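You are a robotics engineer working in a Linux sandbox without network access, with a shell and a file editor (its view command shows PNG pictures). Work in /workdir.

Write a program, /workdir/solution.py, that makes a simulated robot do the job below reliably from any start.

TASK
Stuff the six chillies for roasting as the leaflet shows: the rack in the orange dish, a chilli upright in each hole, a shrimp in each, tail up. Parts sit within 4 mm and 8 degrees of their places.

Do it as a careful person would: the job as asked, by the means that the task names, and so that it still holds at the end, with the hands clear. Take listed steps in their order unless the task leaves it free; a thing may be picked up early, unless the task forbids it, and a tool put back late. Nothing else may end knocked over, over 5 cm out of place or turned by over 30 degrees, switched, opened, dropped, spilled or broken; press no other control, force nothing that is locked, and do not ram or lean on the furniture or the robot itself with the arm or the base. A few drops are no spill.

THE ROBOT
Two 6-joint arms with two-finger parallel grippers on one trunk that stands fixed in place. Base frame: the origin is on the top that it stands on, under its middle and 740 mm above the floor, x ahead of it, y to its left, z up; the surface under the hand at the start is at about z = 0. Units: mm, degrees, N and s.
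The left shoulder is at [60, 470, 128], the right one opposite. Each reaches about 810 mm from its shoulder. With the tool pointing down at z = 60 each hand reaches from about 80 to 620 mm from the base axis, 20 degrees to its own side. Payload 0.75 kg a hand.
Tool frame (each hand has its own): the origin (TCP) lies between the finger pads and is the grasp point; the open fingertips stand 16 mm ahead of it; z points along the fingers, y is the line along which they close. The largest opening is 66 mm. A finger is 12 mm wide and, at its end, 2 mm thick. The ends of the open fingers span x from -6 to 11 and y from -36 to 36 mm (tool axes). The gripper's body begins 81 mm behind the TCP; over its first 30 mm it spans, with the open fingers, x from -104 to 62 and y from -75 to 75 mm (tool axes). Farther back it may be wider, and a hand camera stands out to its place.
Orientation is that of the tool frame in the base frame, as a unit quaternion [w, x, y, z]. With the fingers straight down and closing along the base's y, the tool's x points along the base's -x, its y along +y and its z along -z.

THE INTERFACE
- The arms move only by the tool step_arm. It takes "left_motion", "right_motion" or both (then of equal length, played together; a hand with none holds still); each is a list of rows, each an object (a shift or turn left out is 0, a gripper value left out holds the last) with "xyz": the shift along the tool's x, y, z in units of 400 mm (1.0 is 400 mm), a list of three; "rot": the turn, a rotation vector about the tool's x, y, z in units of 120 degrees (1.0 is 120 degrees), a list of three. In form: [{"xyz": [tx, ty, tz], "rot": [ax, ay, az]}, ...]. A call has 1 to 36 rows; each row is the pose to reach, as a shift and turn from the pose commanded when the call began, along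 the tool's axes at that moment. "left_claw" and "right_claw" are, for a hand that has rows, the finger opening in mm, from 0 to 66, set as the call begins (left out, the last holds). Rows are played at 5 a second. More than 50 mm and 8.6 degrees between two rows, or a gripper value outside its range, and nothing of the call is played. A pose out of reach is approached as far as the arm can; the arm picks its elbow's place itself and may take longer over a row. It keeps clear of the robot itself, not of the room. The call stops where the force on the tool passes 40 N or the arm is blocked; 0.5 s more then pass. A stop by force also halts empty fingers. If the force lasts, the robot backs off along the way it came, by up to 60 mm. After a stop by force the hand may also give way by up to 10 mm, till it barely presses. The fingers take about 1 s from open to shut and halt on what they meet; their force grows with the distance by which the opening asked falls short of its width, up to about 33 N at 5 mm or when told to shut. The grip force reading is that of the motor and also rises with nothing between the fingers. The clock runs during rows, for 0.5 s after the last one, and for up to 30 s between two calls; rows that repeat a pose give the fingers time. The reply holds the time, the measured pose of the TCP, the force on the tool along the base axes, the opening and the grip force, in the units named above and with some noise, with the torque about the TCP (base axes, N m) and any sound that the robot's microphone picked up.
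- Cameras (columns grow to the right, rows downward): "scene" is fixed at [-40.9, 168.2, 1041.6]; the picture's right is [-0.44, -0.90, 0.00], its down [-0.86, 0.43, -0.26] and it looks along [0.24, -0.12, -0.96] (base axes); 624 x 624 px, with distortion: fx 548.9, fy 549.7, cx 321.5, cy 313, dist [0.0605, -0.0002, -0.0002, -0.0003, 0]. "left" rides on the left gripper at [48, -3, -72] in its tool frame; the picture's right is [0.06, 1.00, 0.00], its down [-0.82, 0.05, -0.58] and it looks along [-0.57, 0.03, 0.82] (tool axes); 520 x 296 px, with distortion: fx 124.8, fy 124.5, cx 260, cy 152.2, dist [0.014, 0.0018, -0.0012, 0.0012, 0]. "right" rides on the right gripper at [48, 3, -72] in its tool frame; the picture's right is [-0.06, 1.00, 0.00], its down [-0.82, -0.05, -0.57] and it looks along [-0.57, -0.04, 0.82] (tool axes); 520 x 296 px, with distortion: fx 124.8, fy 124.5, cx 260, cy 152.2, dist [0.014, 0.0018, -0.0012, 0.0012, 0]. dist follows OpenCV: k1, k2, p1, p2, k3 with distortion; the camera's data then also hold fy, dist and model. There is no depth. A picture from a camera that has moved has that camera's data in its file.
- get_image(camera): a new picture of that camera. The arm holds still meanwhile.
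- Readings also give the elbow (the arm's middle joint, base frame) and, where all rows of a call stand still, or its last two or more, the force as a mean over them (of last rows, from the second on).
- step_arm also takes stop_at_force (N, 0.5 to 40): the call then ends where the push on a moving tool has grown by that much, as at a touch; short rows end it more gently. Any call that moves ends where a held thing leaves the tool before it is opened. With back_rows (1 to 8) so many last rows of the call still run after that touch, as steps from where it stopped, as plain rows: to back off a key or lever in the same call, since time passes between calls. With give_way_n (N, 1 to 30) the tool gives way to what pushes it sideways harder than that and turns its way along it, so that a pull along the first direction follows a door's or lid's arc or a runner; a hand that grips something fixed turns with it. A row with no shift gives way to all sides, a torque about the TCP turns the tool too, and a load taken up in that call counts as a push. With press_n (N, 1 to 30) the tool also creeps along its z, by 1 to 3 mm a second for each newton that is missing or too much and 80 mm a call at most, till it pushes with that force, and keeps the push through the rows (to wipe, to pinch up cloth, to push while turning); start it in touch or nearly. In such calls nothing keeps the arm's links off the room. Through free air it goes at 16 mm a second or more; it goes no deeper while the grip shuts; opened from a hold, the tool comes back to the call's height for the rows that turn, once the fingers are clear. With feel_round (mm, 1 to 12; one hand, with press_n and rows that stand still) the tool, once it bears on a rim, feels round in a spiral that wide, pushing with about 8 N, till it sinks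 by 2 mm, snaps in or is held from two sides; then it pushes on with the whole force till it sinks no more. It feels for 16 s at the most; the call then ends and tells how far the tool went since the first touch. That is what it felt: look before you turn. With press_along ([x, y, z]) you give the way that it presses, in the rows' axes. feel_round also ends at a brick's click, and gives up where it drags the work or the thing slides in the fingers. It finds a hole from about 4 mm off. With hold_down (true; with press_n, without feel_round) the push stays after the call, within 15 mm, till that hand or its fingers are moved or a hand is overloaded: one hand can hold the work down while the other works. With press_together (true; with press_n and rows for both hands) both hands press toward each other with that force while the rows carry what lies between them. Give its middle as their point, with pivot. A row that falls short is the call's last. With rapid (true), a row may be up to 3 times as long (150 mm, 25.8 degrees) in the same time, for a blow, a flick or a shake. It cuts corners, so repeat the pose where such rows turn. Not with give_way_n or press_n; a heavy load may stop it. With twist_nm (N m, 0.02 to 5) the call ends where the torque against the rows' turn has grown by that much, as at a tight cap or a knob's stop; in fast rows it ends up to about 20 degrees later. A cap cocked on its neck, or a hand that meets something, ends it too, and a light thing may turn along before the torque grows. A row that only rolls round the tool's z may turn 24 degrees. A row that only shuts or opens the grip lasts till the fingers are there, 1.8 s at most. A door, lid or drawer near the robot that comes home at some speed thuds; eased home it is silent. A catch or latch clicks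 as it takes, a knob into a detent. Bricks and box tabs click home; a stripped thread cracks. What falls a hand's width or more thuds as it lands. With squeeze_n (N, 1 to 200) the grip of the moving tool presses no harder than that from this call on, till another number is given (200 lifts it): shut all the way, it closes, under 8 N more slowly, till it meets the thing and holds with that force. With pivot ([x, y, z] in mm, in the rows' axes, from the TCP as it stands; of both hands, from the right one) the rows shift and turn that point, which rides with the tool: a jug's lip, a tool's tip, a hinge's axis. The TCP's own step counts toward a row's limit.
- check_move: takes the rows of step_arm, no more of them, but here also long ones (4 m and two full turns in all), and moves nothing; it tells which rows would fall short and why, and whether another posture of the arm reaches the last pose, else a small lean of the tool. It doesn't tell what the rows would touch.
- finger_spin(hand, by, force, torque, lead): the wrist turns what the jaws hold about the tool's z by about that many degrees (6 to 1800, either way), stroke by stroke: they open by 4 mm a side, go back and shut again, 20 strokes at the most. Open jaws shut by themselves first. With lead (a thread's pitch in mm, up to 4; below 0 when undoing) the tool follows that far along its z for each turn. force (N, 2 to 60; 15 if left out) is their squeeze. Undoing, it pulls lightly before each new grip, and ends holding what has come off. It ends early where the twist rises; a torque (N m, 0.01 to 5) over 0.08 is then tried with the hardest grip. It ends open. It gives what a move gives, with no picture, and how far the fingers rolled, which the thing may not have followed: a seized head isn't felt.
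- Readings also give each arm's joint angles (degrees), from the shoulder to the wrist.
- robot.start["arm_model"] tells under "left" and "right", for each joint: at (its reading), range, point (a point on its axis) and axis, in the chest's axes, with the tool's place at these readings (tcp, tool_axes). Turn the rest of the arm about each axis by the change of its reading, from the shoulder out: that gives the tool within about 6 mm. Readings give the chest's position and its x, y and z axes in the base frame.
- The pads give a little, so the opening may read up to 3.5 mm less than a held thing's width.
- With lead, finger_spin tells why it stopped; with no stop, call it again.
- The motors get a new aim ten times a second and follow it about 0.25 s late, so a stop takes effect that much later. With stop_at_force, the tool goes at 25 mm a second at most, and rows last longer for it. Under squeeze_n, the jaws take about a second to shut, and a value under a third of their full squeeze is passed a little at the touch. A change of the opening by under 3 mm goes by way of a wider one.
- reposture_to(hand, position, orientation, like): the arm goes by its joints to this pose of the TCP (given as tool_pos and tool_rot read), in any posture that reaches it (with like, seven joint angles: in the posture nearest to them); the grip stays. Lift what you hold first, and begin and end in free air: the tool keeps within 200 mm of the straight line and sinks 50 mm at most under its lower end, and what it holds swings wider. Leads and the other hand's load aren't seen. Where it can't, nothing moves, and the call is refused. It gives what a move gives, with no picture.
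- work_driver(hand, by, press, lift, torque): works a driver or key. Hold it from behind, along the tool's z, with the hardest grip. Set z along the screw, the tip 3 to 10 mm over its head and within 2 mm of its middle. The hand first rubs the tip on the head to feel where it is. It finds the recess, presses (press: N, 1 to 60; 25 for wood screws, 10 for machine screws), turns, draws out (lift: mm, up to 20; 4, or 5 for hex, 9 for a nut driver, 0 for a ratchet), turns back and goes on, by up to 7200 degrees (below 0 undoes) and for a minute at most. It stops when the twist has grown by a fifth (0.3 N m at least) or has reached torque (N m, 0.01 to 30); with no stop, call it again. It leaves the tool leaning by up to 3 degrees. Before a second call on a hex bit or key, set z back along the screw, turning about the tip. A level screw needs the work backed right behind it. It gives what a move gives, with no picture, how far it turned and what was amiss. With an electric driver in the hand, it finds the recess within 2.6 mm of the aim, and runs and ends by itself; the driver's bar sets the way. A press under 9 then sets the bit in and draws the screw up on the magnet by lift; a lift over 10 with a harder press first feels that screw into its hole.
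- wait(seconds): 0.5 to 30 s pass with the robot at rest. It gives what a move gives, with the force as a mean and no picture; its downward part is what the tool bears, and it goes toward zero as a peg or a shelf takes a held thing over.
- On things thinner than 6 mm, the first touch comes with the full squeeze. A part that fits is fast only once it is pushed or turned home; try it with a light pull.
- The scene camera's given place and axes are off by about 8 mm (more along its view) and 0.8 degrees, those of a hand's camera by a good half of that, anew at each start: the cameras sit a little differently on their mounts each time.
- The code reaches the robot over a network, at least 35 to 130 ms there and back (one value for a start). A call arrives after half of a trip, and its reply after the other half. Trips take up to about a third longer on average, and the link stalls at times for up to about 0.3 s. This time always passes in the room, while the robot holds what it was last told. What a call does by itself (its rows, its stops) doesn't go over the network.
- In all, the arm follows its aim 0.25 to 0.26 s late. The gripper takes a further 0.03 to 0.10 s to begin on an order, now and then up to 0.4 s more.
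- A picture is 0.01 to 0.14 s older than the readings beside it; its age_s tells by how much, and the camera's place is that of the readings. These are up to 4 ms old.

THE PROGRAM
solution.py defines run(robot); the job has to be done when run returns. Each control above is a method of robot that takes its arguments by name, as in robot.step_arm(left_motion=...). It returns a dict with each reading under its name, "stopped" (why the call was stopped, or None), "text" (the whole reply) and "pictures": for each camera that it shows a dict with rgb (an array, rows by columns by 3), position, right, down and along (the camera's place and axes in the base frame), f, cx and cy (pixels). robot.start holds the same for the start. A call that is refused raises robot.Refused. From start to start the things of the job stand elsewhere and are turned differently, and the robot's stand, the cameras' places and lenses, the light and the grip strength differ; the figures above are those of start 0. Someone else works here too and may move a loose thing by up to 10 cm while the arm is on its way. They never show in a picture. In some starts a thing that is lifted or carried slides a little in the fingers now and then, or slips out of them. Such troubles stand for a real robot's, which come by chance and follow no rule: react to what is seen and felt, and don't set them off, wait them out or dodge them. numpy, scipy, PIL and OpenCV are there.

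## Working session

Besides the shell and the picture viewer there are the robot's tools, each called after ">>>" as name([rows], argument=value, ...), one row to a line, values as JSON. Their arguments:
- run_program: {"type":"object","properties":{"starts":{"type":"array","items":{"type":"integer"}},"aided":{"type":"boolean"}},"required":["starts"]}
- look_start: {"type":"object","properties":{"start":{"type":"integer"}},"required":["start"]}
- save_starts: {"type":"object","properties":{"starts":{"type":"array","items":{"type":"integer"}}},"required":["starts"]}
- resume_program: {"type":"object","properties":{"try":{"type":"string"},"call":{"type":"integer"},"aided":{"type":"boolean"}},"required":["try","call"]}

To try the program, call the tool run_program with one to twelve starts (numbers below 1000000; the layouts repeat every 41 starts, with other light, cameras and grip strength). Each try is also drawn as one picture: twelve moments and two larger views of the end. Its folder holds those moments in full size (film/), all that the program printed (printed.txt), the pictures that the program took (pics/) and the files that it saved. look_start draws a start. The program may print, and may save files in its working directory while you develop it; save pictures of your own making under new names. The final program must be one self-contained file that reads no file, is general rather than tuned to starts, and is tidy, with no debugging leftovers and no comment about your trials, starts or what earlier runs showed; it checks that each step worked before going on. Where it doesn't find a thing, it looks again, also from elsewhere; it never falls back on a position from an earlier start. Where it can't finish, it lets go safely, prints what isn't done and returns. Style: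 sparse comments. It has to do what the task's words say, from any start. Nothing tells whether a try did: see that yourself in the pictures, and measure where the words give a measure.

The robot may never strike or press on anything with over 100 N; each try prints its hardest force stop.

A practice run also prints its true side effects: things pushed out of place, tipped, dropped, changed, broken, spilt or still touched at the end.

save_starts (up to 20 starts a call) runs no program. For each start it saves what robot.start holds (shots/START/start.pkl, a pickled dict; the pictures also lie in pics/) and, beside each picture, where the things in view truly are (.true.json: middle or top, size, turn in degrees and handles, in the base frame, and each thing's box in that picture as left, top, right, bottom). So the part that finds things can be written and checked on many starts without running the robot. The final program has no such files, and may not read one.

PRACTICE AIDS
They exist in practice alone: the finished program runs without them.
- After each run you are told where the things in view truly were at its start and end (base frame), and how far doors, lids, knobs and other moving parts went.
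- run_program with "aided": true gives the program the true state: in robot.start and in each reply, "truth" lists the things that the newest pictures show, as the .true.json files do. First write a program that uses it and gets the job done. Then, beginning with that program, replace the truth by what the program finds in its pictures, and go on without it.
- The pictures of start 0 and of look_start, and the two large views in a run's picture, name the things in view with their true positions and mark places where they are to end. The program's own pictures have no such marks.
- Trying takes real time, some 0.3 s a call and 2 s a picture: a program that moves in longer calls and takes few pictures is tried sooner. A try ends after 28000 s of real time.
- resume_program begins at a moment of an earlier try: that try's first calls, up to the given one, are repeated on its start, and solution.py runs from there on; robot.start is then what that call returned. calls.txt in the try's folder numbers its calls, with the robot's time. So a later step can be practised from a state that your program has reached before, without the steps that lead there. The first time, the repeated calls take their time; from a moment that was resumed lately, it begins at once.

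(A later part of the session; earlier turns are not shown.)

```bash
cd /workdir; cat src/room.py src/vision.py
```

```text
# --------------------------------------------------------------- clearance

def finger_points(opening):
    back = np.array([0, 6, 12, 19, 26, 34, 42, 52, 62, 74, 86, 97.0])
    lo, hi = -0.7 - 0.37 * back, 9.5 + 0.2 * back
    inner, outer = 0.1 * back, 1.5 + 0.41 * back
    ring = [np.c_[lo + (hi - lo) * u, opening / 2 + y, 16 - back] for u in (0, 0.5, 1) for y in (inner, outer)]
    one = np.vstack(ring)
    return np.vstack([one, one * [1, -1, 1]])


HAND_BALLS = np.array(
    [[x, y, -97, 17] for x in (-20, 12) for y in (-50, -25, 0, 25, 50)]
    + [[x, y, z, 15] for x, z in ((-92, -108), (-72, -100), (-80, -122), (-48, -112)) for y in (-10, 10)]
    + [[48, 0, -72, 17], [40, 0, -92, 15], [0, 0, -130, 38], [0, 0, -165, 35], [0, 0, -200, 42]], float)


FINGERS = len(finger_points(0))


def hand_balls(opening):
    return np.vstack([np.c_[finger_points(opening), np.zeros(FINGERS)], HAND_BALLS])


def arm_balls(arm, q, balls):
    elbow, wrist, T = arm.chain.frames(q + arm.error[ZEROS])
    F = arm.foot(arm.error)
    T = F @ T
    fore = wrist + (elbow - wrist) * np.linspace(0.15, 1, 6)[:, None]
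    return np.vstack([np.c_[apply(T, balls[:, :3]), balls[:, 3]], np.c_[fore, np.full(6, 42.0)]])


def shaded(eye, pts, balls, both_ways=False):
    """Which points have one of these balls between them and the eye."""
    rays, spots = unit(pts - eye), balls[:, :3] - eye
    along = rays @ spots.T
    hit = (spots * spots).sum(1) - along ** 2 < np.maximum(balls[:, 3], 0) ** 2
    return (hit & (both_ways | (along < np.linalg.norm(pts - eye, axis=1)[:, None]))).any(axis=1)


def placed(T, balls, margin=0.0):
    return np.c_[apply(T, balls[:, :3]), balls[:, 3] + margin]


class Room:
    """Boxes, balls and round posts that stand in the way of a hand or of a line of sight."""

    def __init__(self):
        self.boxes, self.posts, self.balls = [], [], np.zeros((0, 4))

    def box(self, T, low, high):
        low, high = np.asarray(low, float), np.asarray(high, float)
        self.boxes.append((inv(T), (low + high) / 2, (high - low) / 2))

    def add(self, balls):
        self.balls = np.vstack([self.balls, balls])

    def gaps(self, balls):
        pts = balls[:, :3]
        d = pts[:, 2].copy()
        beyond = [np.abs(apply(Ti, pts) - middle) - half for Ti, middle, half in self.boxes]
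        beyond += [np.c_[np.hypot(pts[:, 0] - x, pts[:, 1] - y) - radius, pts[:, 2] - top] for x, y, radius, top in self.posts]
        for e in beyond:
            d = np.minimum(d, np.linalg.norm(np.maximum(e, 0), axis=1) + np.minimum(e.max(axis=1), 0))
        if len(self.balls):
            d = np.minimum(d, (cdist(pts, self.balls[:, :3]) - self.balls[:, 3]).min(axis=1))
        return d - balls[:, 3]

    def hides(self, eye, pts):
        hidden = shaded(eye, pts, self.balls + [0, 0, 0, 2])
        for Ti, middle, half in self.boxes:
            start = apply(Ti, eye) - middle
            ray = apply(Ti, pts) - middle - start + 1e-9
            a, b = (-half - start) / ray, (half - start) / ray
            enter, leave = np.minimum(a, b).max(axis=1), np.maximum(a, b).min(axis=1)
            hidden |= (enter < leave) & (enter > 0) & (enter < 1)
        return hidden


# ---------------------------------------------------------------- pictures

def sample(image, px):
    flat = np.asarray(px, np.float32).reshape(-1, 2)
    grid = np.zeros((len(flat) // 512 + 1, 512, 2), np.float32)
    grid.reshape(-1, 2)[:len(flat)] = flat
    out = cv2.remap(image, grid, None, cv2.INTER_LINEAR, borderMode=cv2.BORDER_REPLICATE)
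    return out.reshape((-1,) + image.shape[2:])[:len(flat)].reshape(np.shape(px)[:-1] + image.shape[2:])


def ramp(value, low, high):
    return np.clip((value - low) / (high - low), 0, 1)


def disc(size):
    return cv2.getStructuringElement(cv2.MORPH_ELLIPSE, (size, size))


def structure(image):
    scale = 8 * (60 + image.mean(axis=2, keepdims=True))
    gx, gy = cv2.Sobel(image, -1, 1, 0) / scale, cv2.Sobel(image, -1, 0, 1) / scale
    return np.dstack([(gx * gx).sum(2), 2 * (gx * gy).sum(2), (gy * gy).sum(2)])


def find_edges(image, px, normal, reach):
    """Offset along each normal of the clearest edge nearby, and its contrast. In a grey image, only rises count."""
    s = np.arange(-reach - 1.5, reach + 1.51, 0.5)
    side = normal[:, ::-1] * [1, -1]
    line = px[:, None] + s[None, :, None] * normal[:, None]
    profile = sum(sample(image, line + k * side[:, None]) for k in (-1, 0, 1)) / 3
    step = profile[:, 4:] - profile[:, :-4]
    if image.ndim == 2:
        g = np.maximum(step, 0)
    else:
        g = np.linalg.norm(step, axis=2) / (60 + profile.mean(axis=(1, 2)))[:, None]
    s = s[3:-3]
    before, here, after = g[:, :-2], g[:, 1:-1], g[:, 2:]
    score = np.sqrt(here) * ((here >= before) & (here > after)) * np.exp(-0.5 * (s / reach) ** 2)
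    rows, k = np.arange(len(px)), score.argmax(axis=1)
    a, b, c = before[rows, k], here[rows, k], after[rows, k]
    offset = s[k] + 0.25 * np.clip((c - a) / np.maximum(2 * b - a - c, 1e-6), -1, 1)
    return offset, b * (score[rows, k] > 0)


def best_of_draws(score, cov, rounds=6, draws=300):
    """Cross-entropy search for the highest score, round zero."""
    rng = np.random.default_rng(0)
    values, vectors = np.linalg.eigh(cov)
    root = vectors * np.sqrt(np.maximum(values, 0))
    mean, spread = np.zeros(len(cov)), np.eye(len(cov))
    for k in range(rounds):
        Z = mean + rng.standard_normal((draws * (1 if k else 3), len(cov))) @ np.linalg.cholesky(spread).T
        Z[0] = mean
        elite = Z[np.argsort(0.15 * (Z * Z).sum(1) - score(Z @ root.T))[:draws // 12]]
        mean, spread = elite.mean(0), 1.2 * np.cov(elite.T) + 0.002 * np.eye(len(cov))
    return root @ elite[0]


def untwisted(pts, twists):
    """Camera-frame points as they are seen after each of these camera motions."""
    return (pts[None] - twists[:, None, 3:]) @ Rotation.from_rotvec(twists[:, :3], degrees=True).as_matrix()


class View:
    """A picture from a hand's camera, whose pose is C."""

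    def __init__(self, arm, pic):
        self.arm, self.opening = arm, arm.opening
        self.rgb = np.asarray(pic["rgb"], np.float32)
        self.soft = cv2.GaussianBlur(self.rgb, (0, 0), 0.6)
        self.size = np.array(self.rgb.shape[1::-1])
        self.focal = np.array([pic["f"], pic.get("fy", pic["f"])], float)
        self.centre = np.array([pic["cx"], pic["cy"]], float)
        self.dist = np.asarray(pic.get("dist", np.zeros(5)), float)
        axes = Rotation.from_matrix(np.array([pic["right"], pic["down"], pic["along"]], float).T).as_matrix()
        self.q = arm.chain.nearest(pose(axes, pic["position"]) @ inv(MOUNTS[arm.side]), arm.q)
        self.C = arm.camera(self.q, arm.error)[0]
        self.mask_fingers()

    def from_hand(self):
        """The same picture, with the tool's frame for the world's."""
        view = copy(self)
        view.C = self.arm.mount
        return view

    def project(self, pts):
        z = np.maximum(pts[..., 2], 0.3 * np.hypot(pts[..., 0], pts[..., 1]) + 1e-6)
        x, y = pts[..., 0] / z, pts[..., 1] / z
        k1, k2, p1, p2, k3 = self.dist
        r2 = x * x + y * y
        k = 1 + r2 * (k1 + r2 * (k2 + r2 * k3))
        u = x * k + 2 * p1 * x * y + p2 * (r2 + 2 * x * x)
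        v = y * k + p1 * (r2 + 2 * y * y) + 2 * p2 * x * y
        return np.stack([u, v], -1) * self.focal + self.centre

    def pixels(self, pts):
        return self.project(apply(inv(self.C), pts))

    def clear(self, px, margin=3):
        inside = np.all((px >= margin) & (px <= self.size - 1 - margin), axis=-1)
        return inside & (sample(self.fingers, px) < 0.5)

    def mask_fingers(self):
        mask, to_camera = np.zeros(self.rgb.shape[:2], np.float32), inv(self.arm.mount)
        for s in (1, -1):
            corners = np.array([[-22.8, 6.1, -44], [-0.7, 0, 16], [9.5, 0, 16], [19.5, 22, -34]])
            back, b, a, d = self.project(apply(to_camera, (corners + [0, self.opening / 2, 0]) * [1, s, 1]))
            outline = [b, a, d, d + [s * 400, 0], [d[0] + s * 400, 400], b + 3 * (back - b)]
            cv2.fillPoly(mask, [np.round(outline).astype(np.int32)], 1)
        mask[255:] = 1
        self.fingers = cv2.dilate(mask, np.ones((5, 5)))

    def trace(self, edges, to_camera):
        """Edge points in the camera's frame, their pixels, and the edges' normals in the picture."""
        pts = apply(to_camera, edges[:, 0])
        px = self.project(pts)
        along = unit(self.project(pts + 0.5 * edges[:, 1] @ to_camera[:3, :3].T) - px + 1e-9)
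        return pts, px, along[:, ::-1] * [1, -1]

    def slopes(self, pts, normal):
        """Pixels along each normal per unit of the camera's motion."""
        n = normal * self.focal / pts[:, 2:]
        a = np.c_[n, -(n * pts[:, :2]).sum(1) / pts[:, 2]]
        return np.c_[np.radians(np.cross(a, pts)), -a]

    @cached_property
    def gradients(self):
        return structure(cv2.GaussianBlur(self.rgb, (0, 0), 1.2)) * (1 - self.fingers[..., None])

    def edge_strength(self, px, normal):
        terms = np.stack([normal[..., 0] ** 2, normal[..., 0] * normal[..., 1], normal[..., 1] ** 2], -1)
        strength = np.sqrt(np.maximum((sample(self.gradients, px) * terms).sum(-1), 0))
        return np.minimum(strength / 0.07, 1) * np.all((px >= 0) & (px < self.size), axis=-1)

    @cached_property
    def colours(self):
        """Redness, yellowness and brightness, as logarithms, against those of the wooden top."""
        r, g, b = np.log(self.soft + 8).transpose(2, 0, 1)
        tones = np.dstack([r - g, g - b, g])
        some = tones[::3, ::3][self.fingers[::3, ::3] == 0]
        wood = some[(np.abs(some[:, 0] - 0.35) < 0.2) & (some[:, 1] > 0.42) & (some[:, 1] < 1.0) & (some[:, 2] > 4)]
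        return tones - (np.median(wood, axis=0) if len(wood) > 100 else np.float32([0.34, 0.55, 4.9]))

    @cached_property
    def glow(self):
        return 0.04 * np.sqrt(self.soft[..., 0] + self.soft[..., 1])

    @cached_property
    def redness(self):
        return 0.3 * np.tanh((self.colours[..., 0] - 0.6 * self.colours[..., 1]) / 0.4)

    @cached_property
    def likeness(self):
        red, yellow, light = self.colours.transpose(2, 0, 1)
        pale = ramp(-yellow, 0.14, 0.3) * ramp(-red, 0.07, 0.15) * ramp(light, -0.9, -0.6)
        skin = ramp(yellow, 0.15, 0.4) * ramp(-np.abs(red + 0.1), -0.42, -0.32) * (1 - self.fingers)
        blotches = np.maximum(cv2.morphologyEx(light, cv2.MORPH_BLACKHAT, disc(15)), 2 * cv2.morphologyEx(light, cv2.MORPH_TOPHAT, disc(7)))
        skin = np.maximum(skin, ramp(blotches, 0.5, 0.8) * cv2.dilate(skin, disc(15)))
        return {"orange": ramp(red, 0.2, 0.45), "pale": pale, "white": pale * ramp(light, 0.1, 0.3),
                "green": ramp(-red, 0.25, 0.4) * ramp(yellow, 0.0, 0.3),
                "yellow": cv2.morphologyEx(skin, cv2.MORPH_CLOSE, disc(5)),
                "red": ramp(red, 0.08, 0.22),
                "flesh": ramp(-np.abs(red + 0.11), -0.15, -0.08) * ramp(-np.abs(yellow + 0.24), -0.19, -0.12),
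                "brown": ramp(-yellow, 0.03, 0.13) * ramp(-light, 0.02, 0.16) * ramp(-np.abs(red - 0.05), -0.22, -0.12)}

    def scan(self, stencils, edges, z, cell, turns, low, high, apart):
        """Slide and turn colour stencils and an outline over a level plane. Gives (score, x, y, yaw), best first."""
        xs, ys = np.arange(low[0], high[0], cell), np.arange(low[1], high[1], cell)
        pts = apply(inv(self.C), np.dstack([*np.meshgrid(xs, ys), np.full((len(ys), len(xs)), z)]))
        px, distance = self.project(pts), np.linalg.norm(pts, axis=2)
        seen = self.clear(px, 1) & (pts[..., 2] > 0.35 * distance) & (self.C[2, 3] - z > 0.45 * distance)
        if seen.sum() < 50:
            return []
        rows, columns = ndimage.find_objects(seen.astype(int))[0]
        xs, ys, px, seen = xs[columns], ys[rows], px[rows, columns], seen[rows, columns]
        xx, xy, yy = structure(sample(self.soft, px)).transpose(2, 0, 1)
        size = np.hypot(xx - yy, xy) + 1e-9
        weight = np.minimum(np.sqrt(size) / 0.06, 1) / size * seen
        lines = [cv2.GaussianBlur(part * weight, (0, 0), 0.8) for part in (xx - yy, xy)]
        colours = [sample(self.likeness[colour], px) * seen for colour in stencils]
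        n = len(next(iter(stencils.values())))
        scores = []
        for yaw in turns:
            turn = cv2.getRotationMatrix2D((n // 2, n // 2), -yaw, 1)
            kernels = [cv2.warpAffine(stencil, turn, (n, n)) for stencil in stencils.values()] + [*np.zeros((2, n, n), np.float32)]
            turned = edges @ rot([0, 0, yaw]).T
            j, i = (np.round(turned[:, 0, :2] / cell).astype(int) + n // 2).T
            c, s = turned[:, 1, :2].T
            np.add.at(kernels[-2], (i, j), (s * s - c * c) / len(edges))
            np.add.at(kernels[-1], (i, j), -2 * s * c / len(edges))
            parts = [cv2.filter2D(m, -1, k, borderType=cv2.BORDER_CONSTANT) for m, k in zip(colours + lines, kernels)]
            scores.append(np.sqrt(np.maximum(sum(parts[:-2]), 0) * np.maximum(sum(parts[-2:]), 0)))
        best, yaws = np.max(scores, axis=0), np.asarray(turns)[np.argmax(scores, axis=0)]
        peaks = np.argwhere((best == ndimage.maximum_filter(best, int(apart / cell))) & (best > 0.1))
        return sorted(((float(best[i, j]), xs[j], ys[i], float(yaws[i, j])) for i, j in peaks), reverse=True)


def stencil_grid(radius, cell):
    v = np.arange(-int(radius / cell), int(radius / cell) + 1) * cell
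    return np.meshgrid(v, v)


def balanced(inside, outside, weight=1.0):
    return (weight * (inside / inside.sum() - outside / outside.sum())).astype(np.float32)


def segment(a, b, spacing=6.0):
    a, b = np.asarray(a, float), np.asarray(b, float)
    n = max(2, int(np.linalg.norm(b - a) / spacing))
    pts = a + (b - a) * ((np.arange(n) + 0.5) / n)[:, None]
    return np.stack([pts, np.tile(unit(b - a), (n, 1))], 1)


def circle(centre, radius, n=18):
    a = 2 * np.pi * (np.arange(n) + 0.5) / n
    c, s = np.cos(a), np.sin(a)
    return np.stack([np.asarray(centre, float) + radius * np.c_[c, s, 0 * a], np.c_[-s, c, 0 * a]], 1)


def rectangle(half_x, half_y, z, corner, skip=0.0, spacing=6.0):
    """Anticlockwise, without the corners and without the middles of the short sides."""
    x, y = half_x - corner, half_y - corner
    half = np.vstack([segment([half_x, -y, z], [half_x, -skip, z], spacing), segment([half_x, skip, z], [half_x, y, z], spacing),
                      segment([x, half_y, z], [-x, half_y, z], spacing)])
    return np.vstack([half, half * [-1, -1, 1]])


def finger_edges(opening):
    tip, heel, back, outer = np.array([[9.5, 0, 16], [-0.7, 0, 16], [-22.8, 6.1, -44], [17.4, 17.8, -24]]) + [0, opening / 2, 0]
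    one = np.vstack([segment(tip, heel, 1.7)[1:-1], segment(heel, back, 2.7)[1:-1], segment(outer, tip, 2.3)[1:-1]])
    return np.vstack([one, one * [[1, -1, 1], [-1, 1, -1]]])
```

```bash
cd /workdir; cat src/shapes.py src/world.py
```

```text
# ------------------------------------------------------------------ shapes

LENGTH, MOUTH, BORE = 72.0, 16.0, 13.7


class Shape:
    """Rings strung along a line in the x-z plane; `radii` lie in that plane and `widths` across it."""

    def __init__(self, x, z, radii, widths, bore=None):
        self.centres, self.radii, self.bore = np.c_[x, 0 * x, z], radii, bore
        self.stretch = np.c_[np.ones(len(x)), widths / radii, np.ones(len(x))]
        step = np.gradient(self.centres, axis=0)
        self.along, self.slope = unit(step), np.gradient(np.maximum(radii, widths)) / np.linalg.norm(step, axis=1)
        self.balls = np.c_[self.centres, np.maximum(radii, widths)][1:-1:3]
        if bore:
            self.balls = np.vstack([self.balls[:-1], np.c_[self.ring(-1, 8, radii[-1] - 3)[:, 0] - [0, 0, 4], np.full(8, 4.5)]])

    def flanks(self, eye):
        """Where lines of sight graze the body: points and outward normals."""
        d = (eye - self.centres) / self.stretch
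        ahead = (d * self.along).sum(1)
        across = d - ahead[:, None] * self.along + 1e-9
        c = (self.radii + self.slope * ahead) / np.linalg.norm(across, axis=1)
        u, s = unit(across), np.sqrt(np.maximum(1 - c * c, 0))
        out = []
        for side in (1, -1):
            radial = c[:, None] * u + side * s[:, None] * np.cross(self.along, u)
            normal = unit((radial - self.slope[:, None] * self.along) / self.stretch)
            out.append(np.stack([self.centres + self.radii[:, None] * radial * self.stretch, normal], 1)[s > 0.3])
        return np.vstack(out)

    def ring(self, k, n, radius=None):
        a = 2 * np.pi * (np.arange(n) + 0.5) / n
        radial = np.cos(a)[:, None] * np.cross([0, 1, 0], self.along[k]) + np.sin(a)[:, None] * [0, 1, 0]
        return np.stack([self.centres[k] + (radius or self.radii[k]) * radial * self.stretch[k], unit(radial / self.stretch[k])], 1)

    def end(self, k, n, eye):
        """The part of an end's rim that lies on the outline."""
        ring, out = self.ring(k, n), self.along[k] * (1 if k else -1)
        sight = unit(eye - ring[:, 0])
        side, facing = ((ring[:, 1] - self.slope[k] * self.along[k]) * sight).sum(1), sight @ out
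        normal = unit(np.abs(facing)[:, None] * ring[:, 1] + np.abs(side)[:, None] * out + 1e-9)
        return np.stack([ring[:, 0], normal], 1)[side * facing < 0]

    def outline(self, eye):
        """Edges as points and directions, and which of them lie inside a bright rim."""
        open_end = self.bore and unit(eye - self.centres[-1])[2] > 0.25
        surface = np.vstack([self.flanks(eye), self.end(0, 8, eye), self.end(-1, 28 if self.bore else 6, eye)])
        edges = np.stack([surface[:, 0], unit(np.cross(eye - surface[:, 0], surface[:, 1]))], 1)
        if not self.bore:
            edges = edges[~shaded(eye, edges[:, 0], np.c_[self.centres, self.radii - 1.5], both_ways=True)]
        elif open_end:
            edges = np.vstack([edges[edges[:, 0, 2] < LENGTH - 1], circle(self.centres[-1], self.bore, 30) * [[1], [-1]]])
        return edges, (edges[:, 0, 2] > LENGTH - 1) & bool(open_end)


def chilli_shape(radii=(1.1, 3.1, 6.4, 9.3, 12.2, 14.9, 16.9, MOUTH), bore=BORE, start=1.0):
    z = np.linspace(start, LENGTH, 22)
    radii = np.interp(z, (0, 3.5, 10, 20, 30, 45, 60, LENGTH), radii)
    return Shape(0 * z, z, radii, radii, bore)


def shrimp_shape(radii=(6, 7.9, 8.6, 8.6, 8.2, 7, 5.7, 3.9, 3.2, 2), widths=(4.2, 5.3, 6), line=(36.0, 24.3, 90.0, 93.1, 0.9)):
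    straight, bend, sweep, length, start = line
    s = np.linspace(start, length, 33)
    a = np.clip((s - straight) / bend, 0, np.radians(sweep))
    rest = s - straight - a * bend
    x, z = bend * (1 - np.cos(a)) + rest * np.sin(a), straight + bend * np.sin(a) + rest * np.cos(a)
    knots, s = (0, 5, 14, 25, 37, 50, 62, 73, 82, 94), np.linspace(0, 94, 33)
    return Shape(x, z, np.interp(s, knots, radii), np.interp(s, knots, [*radii[:7], *widths]))


Fit = namedtuple("Fit", "T count quality")


def fit(outline, guess, pivot, spread, sights, colour=None, search=True):
    """Lay an outline on pictures, turning and shifting it about the frame `pivot` within `spread`.

    `sights` pairs each view with a test for hidden points; `colour` is one that fills the outline."""
    spread, local, z = np.asarray(spread, float), inv(pivot) @ guess, np.zeros(6)

    def traces(z):
        T = pivot @ twist(z * spread) @ local
        for view, hidden in sights:
            edges, rim = outline(apply(inv(T), view.C[:3, 3]))
            pts, px, normal = view.trace(edges, inv(view.C) @ T)
            ok = view.clear(px, 2) & (pts[:, 2] > 0.4 * np.linalg.norm(pts, axis=1)) & ~hidden(view.C[:3, 3], apply(T, edges[:, 0]))
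            if ok.any():
                yield view, edges[ok], rim[ok], pts[ok], px[ok], normal[ok]

    def filling(view, rim, pts, px, normal):
        if colour is None:
            return 0.0
        inward = normal * view.focal[0] / pts[:, 2:]
        contrast = sum(np.sign(mm) * sample(view.likeness[colour], px + mm * inward) for mm in (-5, -2, 2, 5))
        return 0.5 * contrast[..., ~rim].sum(-1) * len(rim) / max(np.sum(~rim), 20)

    def score(Z):
        turns = Rotation.from_rotvec(Z[:, :3] * spread[:3], degrees=True).as_matrix().transpose(0, 2, 1)
        total = np.zeros(len(Z))
        for view, edges, rim, pts, _, normal in seen:
            px = view.pixels(apply(pivot, apply(local, edges[:, 0]) @ turns + (Z[:, 3:] * spread[3:])[:, None]))
            total += view.edge_strength(px, normal).sum(1) + filling(view, rim, pts, px, normal)
        return total / 2

    if search:
        seen = list(traces(z))
        z = best_of_draws(score, 1.3 * np.eye(6), rounds=5, draws=200)
    for reach in (3, 3, 2, 2, 1.5):
        H, g, count, merit = np.eye(6), -z, 0, 0.0
        centre = apply(pivot, z[3:] * spread[3:])
        for view, _, rim, pts, px, normal in traces(z):
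            offset, contrast = np.where(rim, find_edges(view.glow, px, normal, reach), find_edges(view.soft, px, normal, reach))
            moves = np.c_[turn_columns(view.C, pivot[:3, :3].T, centre), shift_columns(view.C) @ pivot[:3, :3]]
            slopes = view.slopes(pts, normal)
            J = -slopes @ moves * spread
            weight = (contrast > 0.07) / (1 + (4 * offset / reach) ** 2)
            H, g, count = H + J.T @ (J * weight[:, None]), g + J.T @ (weight * offset), count + len(px)
            met = np.sum((contrast > 0.07) & (np.abs(offset) < np.maximum(0.9, 0.6 * np.linalg.norm(slopes[:, 3:], axis=1))))
            share = 0 if colour is None else min(np.sum(~rim) / 20, 1)
            merit += (1 - share / 2) * met + 0.7 * filling(view, rim, pts, px, normal)
        z = z + np.linalg.solve(H, g)
    return Fit(pivot @ twist(z * spread) @ local, count, merit / max(count, 1))


# ------------------------------------------------------------------- world

DECK, BOARD = 42.1, 8.0
HOLES = np.array([[x, y, DECK] for y in (29.0, -29.0) for x in (-57.0, 0.0, 57.0)])
HANDLE = np.vstack([segment([103, -30.3, 26], [113, -30.3, 26], 4), segment([114.4, -28, 26], [114.4, 28, 26]),
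                    segment([113, 30.3, 26], [103, 30.3, 26], 4)])
EDGES = {"dish": np.vstack([rectangle(99.4, 67.6, 26.5, 12, skip=34), HANDLE, HANDLE * [-1, -1, 1], rectangle(98.6, 66.3, 3.7, 12, skip=40)]),
         "rack": np.vstack([rectangle(93, 58.1, DECK, 4, skip=27)] + [circle(hole, 15.35) for hole in HOLES]),
         "chilli board": rectangle(125, 120, BOARD, 10, spacing=8),
         "shrimp board": rectangle(125, 120.1, BOARD, 12, spacing=8)}
BOXES = {"dish": [([-100, -68, 0], [100, 68, 26.5]), ([-115, -31, 20], [115, 31, 26.5])],
         "rack": [([-93, -58, 0], [93, 58, DECK]), ([-95, -22, 0], [-91, 22, 70]), ([91, -22, 0], [95, 22, 70])],
         "chilli board": [([-125, -120, 0], [125, 120, BOARD])],
         "shrimp board": [([-137, -120, 0], [137, 120, BOARD])]}
SILHOUETTES = ("dish", "chilli board")
SPOTS = {name: slice(42 + 3 * k, 45 + 3 * k) for k, name in enumerate(EDGES)}
ARMS = {"left": slice(0, 21), "right": slice(21, 42)}
JITTER = slice(-6, None)


def flat_stencils(name, cell):
    x, y = stencil_grid(195 if "board" in name else 140, cell)
    half = {"dish": (99, 67), "rack": (93, 58)}.get(name, (125, 120))
    out = np.maximum(np.abs(x) - half[0], np.abs(y) - half[1])
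    inside, outside = (out < 0) & (out > -24), (out > 2) & (out < 22)
    if name == "rack":
        return {"pale": balanced(out < 0, outside)}
    if name == "shrimp board":
        strips = (np.abs(np.abs(x) - 131) < 9) & (np.abs(y) < 110)
        return {"white": balanced(inside, outside, 0.75), "green": balanced(strips, (np.abs(out - 6) < 9) & ~strips, 0.35)}
    return {"orange" if name == "dish" else "brown": balanced(inside, outside)}


def flat_guesses(view, name, lift=0.0, cell=4.0):
    z = EDGES[name][0, 0, 2]
    top = EDGES[name][np.abs(EDGES[name][:, 0, 2] - z) < 3]
    return view.scan(flat_stencils(name, cell), top, z + lift, cell, range(0, 180, 5), (0, -660), (680, 660), 60)


def leaflet_guesses(view, behind, cell=4.0):
    """Where the leaflet's front meets the top."""
    x, y = stencil_grid(240, cell)
    band = np.abs(y) < 16
    stencils = {"pale": balanced(band & (y > 0) & (np.abs(x) < 210), band & ((y < 0) | (np.abs(x) > 216)))}
    hits = view.scan(stencils, segment([-205, 0, 0], [205, 0, 0], 12), 0.0, cell, range(-120, -59, 3), (behind - 60, -660), (760, 660), 60)
    return [hit for hit in hits if hit[1] > behind]


def sides_met(edges, met):
    """In how many of the four directions edges were met; two that only face each other count as one."""
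    ways = np.round(np.arctan2(edges[met, 1, 1], edges[met, 1, 0]) / (np.pi / 2)).astype(int) % 4
    seen = np.bincount(ways, minlength=4) >= 5
    return int(seen.sum()) if seen[::2].any() and seen[1::2].any() else int(seen.any())


class World:
    """One Kalman filter over the errors of both arms and the places of dish, rack and boards."""

    def __init__(self, arms):
        self.arms = arms
        self.P = np.diag(np.r_[ERROR_SPREAD, ERROR_SPREAD, np.ones(3 * len(EDGES) + 6)] ** 2)
        self.x = np.zeros(len(self.P))
        self.height = dict.fromkeys(EDGES, 0.0)
        self.known = set()

    def spot(self, name, x=None):
        return flat_pose(*(self.x if x is None else x)[SPOTS[name]], self.height[name])

    def keep(self, x, P):
        self.x, self.P = x, P
        for arm in self.arms:
            arm.error = x[ARMS[arm.side]].copy()

    def loosen(self, name, mm, deg):
        self.P[SPOTS[name], SPOTS[name]] += np.diag([mm, mm, deg]) ** 2

    def camera(self, view, x):
        C, own = view.arm.camera(view.q, x[ARMS[view.arm.side]])
        J = np.zeros((6, len(x)))
        J[:, ARMS[view.arm.side]], J[:, JITTER] = own, np.eye(6)
        return C @ twist(x[JITTER]), J

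    def relative(self, name, C, J, x):
        """How the camera moves against a thing, for each entry of the state."""
        J = J.copy()
        J[:, SPOTS[name]] = -np.c_[shift_columns(C)[:, :2], turn_columns(C, UP[None], self.spot(name, x)[:3, 3])]
        return J

    @staticmethod
    def solve(x0, P, x, J, miss, weight):
        """One step of the iterated update."""
        H = J.T @ (J * weight[:, None])
        after = np.linalg.solve(np.eye(len(x)) + P @ H, P)
        return x0 + after @ (J.T @ (weight * miss) + H @ (x - x0)), (after + after.T) / 2

    def seat_camera(self, view):
        """Find how the camera sits on the hand, from the outline of the fingers."""
        arm, edges = view.arm, finger_edges(view.opening)
        seat = np.arange(len(self.x))[ARMS[arm.side]][SEAT]
        x, P = self.x.copy(), self.P
        grey = view.soft.mean(axis=2)
        if P[seat[-1], seat[-1]] > 4:
            bright = cv2.GaussianBlur(np.sqrt(np.minimum(view.soft.max(axis=2), 140)), (0, 0), 1.5)
            pts, _, normal = view.trace(edges, inv(arm.mount))

            def score(twists):
                px = view.project(untwisted(pts, twists))
                return (sample(bright, px - 2 * normal) - sample(bright, px + 2 * normal)).sum(1)

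            x[seat] += best_of_draws(score, 1.5 * P[np.ix_(seat, seat)], draws=200)
        for reach in (4, 3, 2, 2):
            pts, px, normal = view.trace(edges, inv(MOUNTS[arm.side] @ twist(x[seat])))
            offset, contrast = find_edges(grey, px, -normal, reach)
            J = np.zeros((len(px), len(x)))
            J[:, seat] = view.slopes(pts, -normal)
            x, P = self.solve(self.x, self.P, x, J, offset, (contrast > 14) / (1 + (4 * offset / reach) ** 2) / 0.6 ** 2)
        found = np.mean((contrast > 14) & (np.abs(offset) < 0.6)) > 0.6
        if found:
            self.keep(x, P)
            view.C = arm.camera(view.q, arm.error)[0]
            view.mask_fingers()
        return found

    def in_sight(self, view, name, C, x, cover):
        T, edges = self.spot(name, x), EDGES[name]
        pts, px, _ = view.trace(edges, inv(C) @ T)
        distance = np.linalg.norm(pts, axis=1)
        ok = view.clear(px, 4) & (pts[:, 2] > 0.4 * distance) & (C[2, 3] - T[2, 3] - edges[:, 0, 2] > 0.3 * distance)
        if name in SILHOUETTES:
            outside = ((apply(inv(T), C[:3, 3]) - edges[:, 0]) * np.cross(edges[:, 1], UP)).sum(1) > 10
            ok &= outside == (edges[:, 0, 2] < 5)
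        if ok.any():
            ok[ok] = ~cover(name).hides(C[:3, 3], apply(T, edges[ok, 0]))
        return edges[ok]

    def match(self, view, names, x0, P0, cover):
        """The state that lays these things' edges on the picture, and for each the edges in sight and which were met."""
        x, P = x0.copy(), P0
        C, J = self.camera(view, x)
        parts = {name: self.in_sight(view, name, C, x, cover) for name in names}
        parts = {name: edges for name, edges in parts.items() if len(edges) >= 12}
        if not parts:
            return x, P, {}
        traces = {name: view.trace(edges, inv(C) @ self.spot(name, x)) for name, edges in parts.items()}
        links = {name: self.relative(name, C, J, x) for name in parts}
        rows = np.vstack([view.slopes(traces[name][0], traces[name][2]) @ links[name] for name in parts])
        doubt = np.sqrt(np.percentile(((rows @ P) * rows).sum(1), 80))
        if doubt > 1.5:
            values, vectors = np.linalg.eigh(P)
            root = vectors * np.sqrt(np.maximum(values, 0))
            basis = root @ np.linalg.svd(rows @ root, full_matrices=False)[2][:9].T

            def score(Z):
                return sum(view.edge_strength(view.project(untwisted(pts[::2], Z @ (links[name] @ basis).T)), normal[::2]).sum(1)
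                           for name, (pts, _, normal) in traces.items())

            x = x + basis @ best_of_draws(score, 1.3 * np.eye(9))
        for reach in (4, 4, 3, 2, 2):
            C, J = self.camera(view, x)
            rows, misses, weights, tally = [], [], [], {}
            for name, edges in parts.items():
                pts, px, normal = view.trace(edges, inv(C) @ self.spot(name, x))
                offset, contrast = find_edges(view.redness if name == "dish" else view.soft, px, normal, reach)
                clear = view.clear(px)
                good = clear & (contrast > 0.07)
                rows.append(view.slopes(pts, normal) @ self.relative(name, C, J, x))
                misses.append(offset)
                weights.append(good / (1 + (4 * offset / reach) ** 2))
                tally[name] = edges[clear], (good & (np.abs(offset) < 0.8))[clear]
            x, P = self.solve(x0, P0, x, np.vstack(rows), np.concatenate(misses), np.concatenate(weights))
        return x, P, tally

    def prior(self):
        x, P = self.x.copy(), self.P.copy()
        x[JITTER], P[JITTER], P[:, JITTER] = 0, 0, 0
        P[JITTER, JITTER] = np.diag([0.05, 0.05, 0.05, 0.3, 0.3, 0.3]) ** 2
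        return x, P

    def absorb(self, view, cover):
        """Learn from a picture. Gives the things that it shows where they were thought, and those that it misses there."""
        names, missed = sorted(self.known), set()
        while True:
            x, P, tally = self.match(view, names, *self.prior(), cover)
            share = {name: (met.sum() + 2) / (len(met) + 4) for name, (_, met) in tally.items()}
            worst = min(share, key=share.get, default=None)
            if worst is None or share[worst] > 0.5:
                break
            names.remove(worst)
            if len(tally[worst][1]) > 40:
                missed.add(worst)
        if tally:
            own = ARMS[view.arm.side]
            P[own, own] += np.diag(np.r_[ERROR_SPREAD[:15] * 0.01, np.zeros(6)] ** 2)
            self.keep(x, P)
        view.C = self.camera(view, x)[0]
        return {name for name, (edges, met) in tally.items() if sides_met(edges, met) >= 2}, missed

    def admit(self, view, name, guesses, cover):
        """Try these places for a thing and keep the one whose edges the picture bears out best."""
        spot, best = SPOTS[name], None
        for guess in guesses:
            x, P = self.prior()
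            x[spot], P[spot], P[:, spot] = guess, 0, 0
            C, J = self.camera(view, x)
            pts, _, normal = view.trace(EDGES[name], inv(C) @ self.spot(name, x))
            rows = view.slopes(pts, normal) @ self.relative(name, C, J, x)
            link = np.eye(len(x))
            link[spot] = -np.linalg.lstsq(rows[:, spot], rows, rcond=None)[0]
            link[spot, spot] = 0
            P = link @ P @ link.T
            P[spot, spot] += np.diag([5, 5, 3.0]) ** 2
            x, P, tally = self.match(view, [name], x, P, cover)
            if tally:
                edges, met = tally[name]
                merit = met.sum() * met.mean()
                if met.sum() >= 28 and met.mean() > 0.68 and sides_met(edges, met) >= 3 and (best is None or merit > best[0]):
                    best = (merit, x, P)
        if best is not None:
            self.keep(*best[1:])
            self.known.add(name)
            view.C = self.camera(view, self.x)[0]
        return best is not None

    def put_into(self, name, other, T):
        """Note that a thing now stands at T, in or on another."""
        link = np.eye(len(self.x))
        link[SPOTS[name]] = link[SPOTS[other]]
        self.P = link @ self.P @ link.T
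        self.x[SPOTS[name]], self.height[name] = (T[0, 3], T[1, 3], bearing(T[:3, 0])), T[2, 3]
        self.known.add(name)
```

```bash
cd /workdir; cat src/food.py src/plan.py
```

```text
# ------------------------------------------------------------------- parts

FLOOR = 4.0

@dataclass(eq=False)
class Hold:
    """A way to grip: where on the part, and how far in from the fingertips."""
    frame: np.ndarray
    depth: float
    opening: float
    width: tuple
    release: float
    squeeze: float
    drops: tuple
    leans: tuple
    aside: float = 0.0
    cost: float = 0.0


class Rack:
    name, colour, bar, mass = "rack", None, 0.6, 0.35
    top = Hold(pose(None, [0, 0, DECK]), 12, 48, (22, 36), 42, 200, (0,), range(-30, 31, 5))
    balls = np.array([[x, y, z, 4] for x in np.linspace(-90, 90, 7) for y in (-55, 0, 55) for z in (4, 38)], float)

    @staticmethod
    def outline(eye):
        return EDGES["rack"], np.zeros(len(EDGES["rack"]), bool)


class Food:
    mass = 0.02

    def __init__(self):
        self.balls, self.outline, self.board = self.shape.balls, self.shape.outline, self.name + " board"

    def seat(self, hole):
        """Its place in the rack's frame, with its x pointing outward."""
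        x, y, _ = HOLES[hole]
        return flat_pose(x, y, 90 * np.sign(y), self.level)

    def lying(self, x, y, yaw, rest, ground):
        turn, height = self.rests[rest]
        R = rot([0, 0, yaw]) @ rot(turn)
        return pose(R, [x, y, ground + height] - R @ self.middle)

    def centre(self, T):
        return apply(T, self.middle)

    def guesses(self, view, ground, cell=2.0):
        """Where such things seem to lie, as (score, x, y, yaw, rest), best first."""
        found, (x, y) = [], stencil_grid(56, cell)
        low, high = view.C[:2, 3] - 300, view.C[:2, 3] + 300
        for rest in range(len(self.rests)):
            T = self.lying(0, 0, 0, rest, 0)
            centres = apply(T, self.shape.centres)
            out = np.hypot(x[..., None] - centres[:, 0], y[..., None] - centres[:, 1]) - self.shape.radii
            stencils = self.stencils(out.min(axis=2) < 0, np.abs(out.min(axis=2) - 6) < 4, out.argmin(axis=2))
            edges = self.outline(apply(inv(T), 400 * UP))[0] @ T[:3, :3].T + [T[:3, 3], [0, 0, 0]]
            hits = view.scan(stencils, edges, ground + self.rests[rest][1], cell, range(0, 360, 10), low, high, 30)
            found += [(*hit, rest) for hit in hits if hit[0] > 0.3]
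        return sorted(found, reverse=True)[:12]


class Chilli(Food):
    """Its frame has the tip for its origin and z toward the mouth."""
    name, shape, colour, bar = "chilli", chilli_shape(), "yellow", 0.62
    middle, rests, level, turns = (0, 0, 44), [([0, 81, 0], 14.3)], 0.0, (0, 180)
    sides = (Hold(pose(None, [0, 0, 60]), 7, 52, (27, 38), 43, 15, (3,), range(20, 46, 5)),
             Hold(pose(None, [0, 0, 68]), 3, 18, (1, 10), 14, 15, (3,), (45, 50, 55), aside=13, cost=40))
    top = Hold(pose(None, [0, 0, 62]), 5, 46, (27, 38), 43, 12, (1.5,), range(-30, 31, 10))

    @staticmethod
    def stencils(inside, outside, ring):
        return {"yellow": balanced(inside, outside)}


class Shrimp(Food):
    """Its frame has the head's end for its origin, z along the straight part and x toward the tail."""
    name, shape, colour, bar = "shrimp", shrimp_shape(), None, 0.8
    middle, rests, level, turns = (18, 0, 32), [([-92, 0, 0], 8.3), ([92, 0, 0], 8.3)], 33.5, (0,)
    sides = (Hold(pose(rot([0, 6, 0]), [0, 0, 37]), 3, 36, (10, 21), 28, 12, (9, 12, 15, 18, 21), range(25, 46, 5)),)
    top = Hold(pose(None, [5, 0, 50]), 6, 32, (9, 21), 30, 15, (2,), range(-30, 31, 10))

    @staticmethod
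    def stencils(inside, outside, ring):
        body, tail = inside & (ring <= 25), inside & (ring > 25)
        return {"flesh": balanced(body, outside, 0.65), "red": balanced(tail, body, 0.35)}


RACK, CHILLI, SHRIMP = Rack(), Chilli(), Shrimp()


class Part:
    """Its pose is kept against what carries it: a board, the rack, a hand or the top itself."""

    def __init__(self, kind, carrier, T):
        self.kind, self.hole, self.hold = kind, None, None
        self.put(T, carrier)

    def put(self, T, carrier=None):
        self.carrier = carrier or self.carrier
        self.local = inv(self.carrier()) @ T

    @property
    def T(self):
        return self.carrier() @ self.local

    @property
    def centre(self):
        return self.kind.centre(self.T)


# ---------------------------------------------------------------- planning

def pad(depth):
    """The middle of the finger pads, this far from their tips, in the tool's frame."""
    return np.array([4.4 - 0.085 * depth, 0, 16 - depth])


def tool_at(axes, point, depth):
    return pose(axes, point - axes @ pad(depth))


def side_grips(hold, T, leans):
    """Poses of the tool, in a lying part's frame, with the fingers leaning toward its lower end."""
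    H = T @ hold.frame
    across = hold.aside * unit(np.cross(UP, H[:3, 2]))
    return {(way, side, lean): inv(T) @ tool_at(tool_axes(bearing(-way * H[:3, 2]), way * lean), H[:3, 3] + side * across, hold.depth)
            for way in (1, -1) for side in ((1, -1) if hold.aside else (0,)) for lean in leans}


def top_grips(hold):
    """Leans and poses of the tool, in a standing part's frame."""
    return [(lean, tool_at(tool_axes(head, lean), hold.frame[:3, 3], hold.depth)) for head in (0, 180) for lean in hold.leans]


def backed(T, mm):
    return shifted(T, -mm * T[:3, 2])


def clearance(arm, room, q, balls):
    return room.gaps(arm_balls(arm, q, balls)).min()


def strain(q):
    """Zero in easy postures, growing toward a straight wrist, a straight elbow and the joints' ends."""
    near = [35 - q[4], q[4] - 108, 45 - q[2], abs(q[3]) - 120, abs(q[5]) - 150]
    return float((np.maximum(near, 0) ** 2).sum() / 60)


def ease(arm, room, poses, opening, jump=50):
    """How well the arm takes the worst of these poses: zero at best, minus infinity where it can't."""
    worst, balls, last = 0.0, hand_balls(opening), None
    for T in poses:
        q = arm.solve(T)
        if q is None or (last is not None and np.abs(q - last).max() > jump):
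            return -np.inf
        gaps = room.gaps(arm_balls(arm, q, balls))
        fingers, body = gaps[:FINGERS].min(), gaps[FINGERS:].min()
        if fingers < 1 or body < 4:
            return -np.inf
        worst, last = min(worst, 2 * min(fingers - 5, 0) + min(body - 15, 0) - strain(q)), q
    return worst


def route_is_clear(arm, room, route, balls):
    """Away from its ends a route needs more room than the ends themselves have."""
    ends = [(arm.chain.forward(q)[:3, 3], clearance(arm, room, q, balls) - 2) for q in (route[0], route[-1])]
    for a, b in zip(route, route[1:]):
        n = int(np.ceil(np.abs(b - a) @ [9, 9, 8, 4, 4, 2] / 25))
        for i in range(n):
            q = a + (b - a) * (i + 0.5) / n
            here = arm.chain.forward(q)[:3, 3]
            if clearance(arm, room, q, balls) < min(20, *(free + 0.2 * np.linalg.norm(here - end) for end, free in ends)):
                return False
    return True


def find_route(arm, room, goal, balls):
    """Joint angles to pass on the way to `goal`; None if no way is clear."""
    def lifted(q, by):
        higher = arm.solve(shifted(arm.tool(q), by * UP), 2.0)
        return q if higher is None else higher

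    start = arm.q
    routes = [[start, goal]]
    for by in (30, 70, 120):
        a, b = lifted(start, by), lifted(goal, by)
        routes += [[start, lifted((start + goal) / 2, by), goal], [start, a, b, goal], [start, a, lifted((a + b) / 2, by), b, goal]]
    rng = np.random.default_rng(0)
    for _ in range(60):
        a, b = lifted(start, rng.uniform(0, 90)), lifted(goal, rng.uniform(0, 90))
        via = (a + b) / 2 + rng.normal([0, -15, 0, 0, 10, 0], [15, 12, 15, 20, 15, 20])
        routes.append([start, a, np.clip(via, [-170, -95, 25, -170, 20, -170], [170, 60, 150, 170, 120, 170]), b, goal])
    return next((route[1:] for route in routes if route_is_clear(arm, room, route, balls)), None)


def gaze(arm, room, balls, target, distance, head, toward=0.0, slant=0.0, tip=0.0):
    """Joint angles that put `target` high in the picture, or `tip` degrees lower, as near to the wish as the arm allows."""
    away = unit((target - arm.chain.shoulder) * [1, 1, 0])
    wish = np.tan(np.radians(slant)) * heading(toward) - UP
    options = [(2 * abs(out) + 2 * abs(1 - scale) + abs(turn) / 60, out, scale, turn)
               for out in (0, 0.2, -0.2, 0.4, -0.4, 0.7, 1.0) for scale in (1, 0.85, 1.15, 0.7, 1.4) for turn in (0, 30, -30, 60, -60, 180)]
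    for _, out, scale, turn in sorted(options):
        z = unit(wish + out * away)
        y = unit(np.cross(z, heading(head + turn)))
        R = np.c_[np.cross(y, z), y, z] @ rot([0, tip, 0])
        q = arm.solve(pose(R, target - scale * distance * z - R @ [56, 0, -72]), 8.0)
        if q is not None and strain(q) < 3 and clearance(arm, room, q, balls) > 25:
            return q
    return None
```

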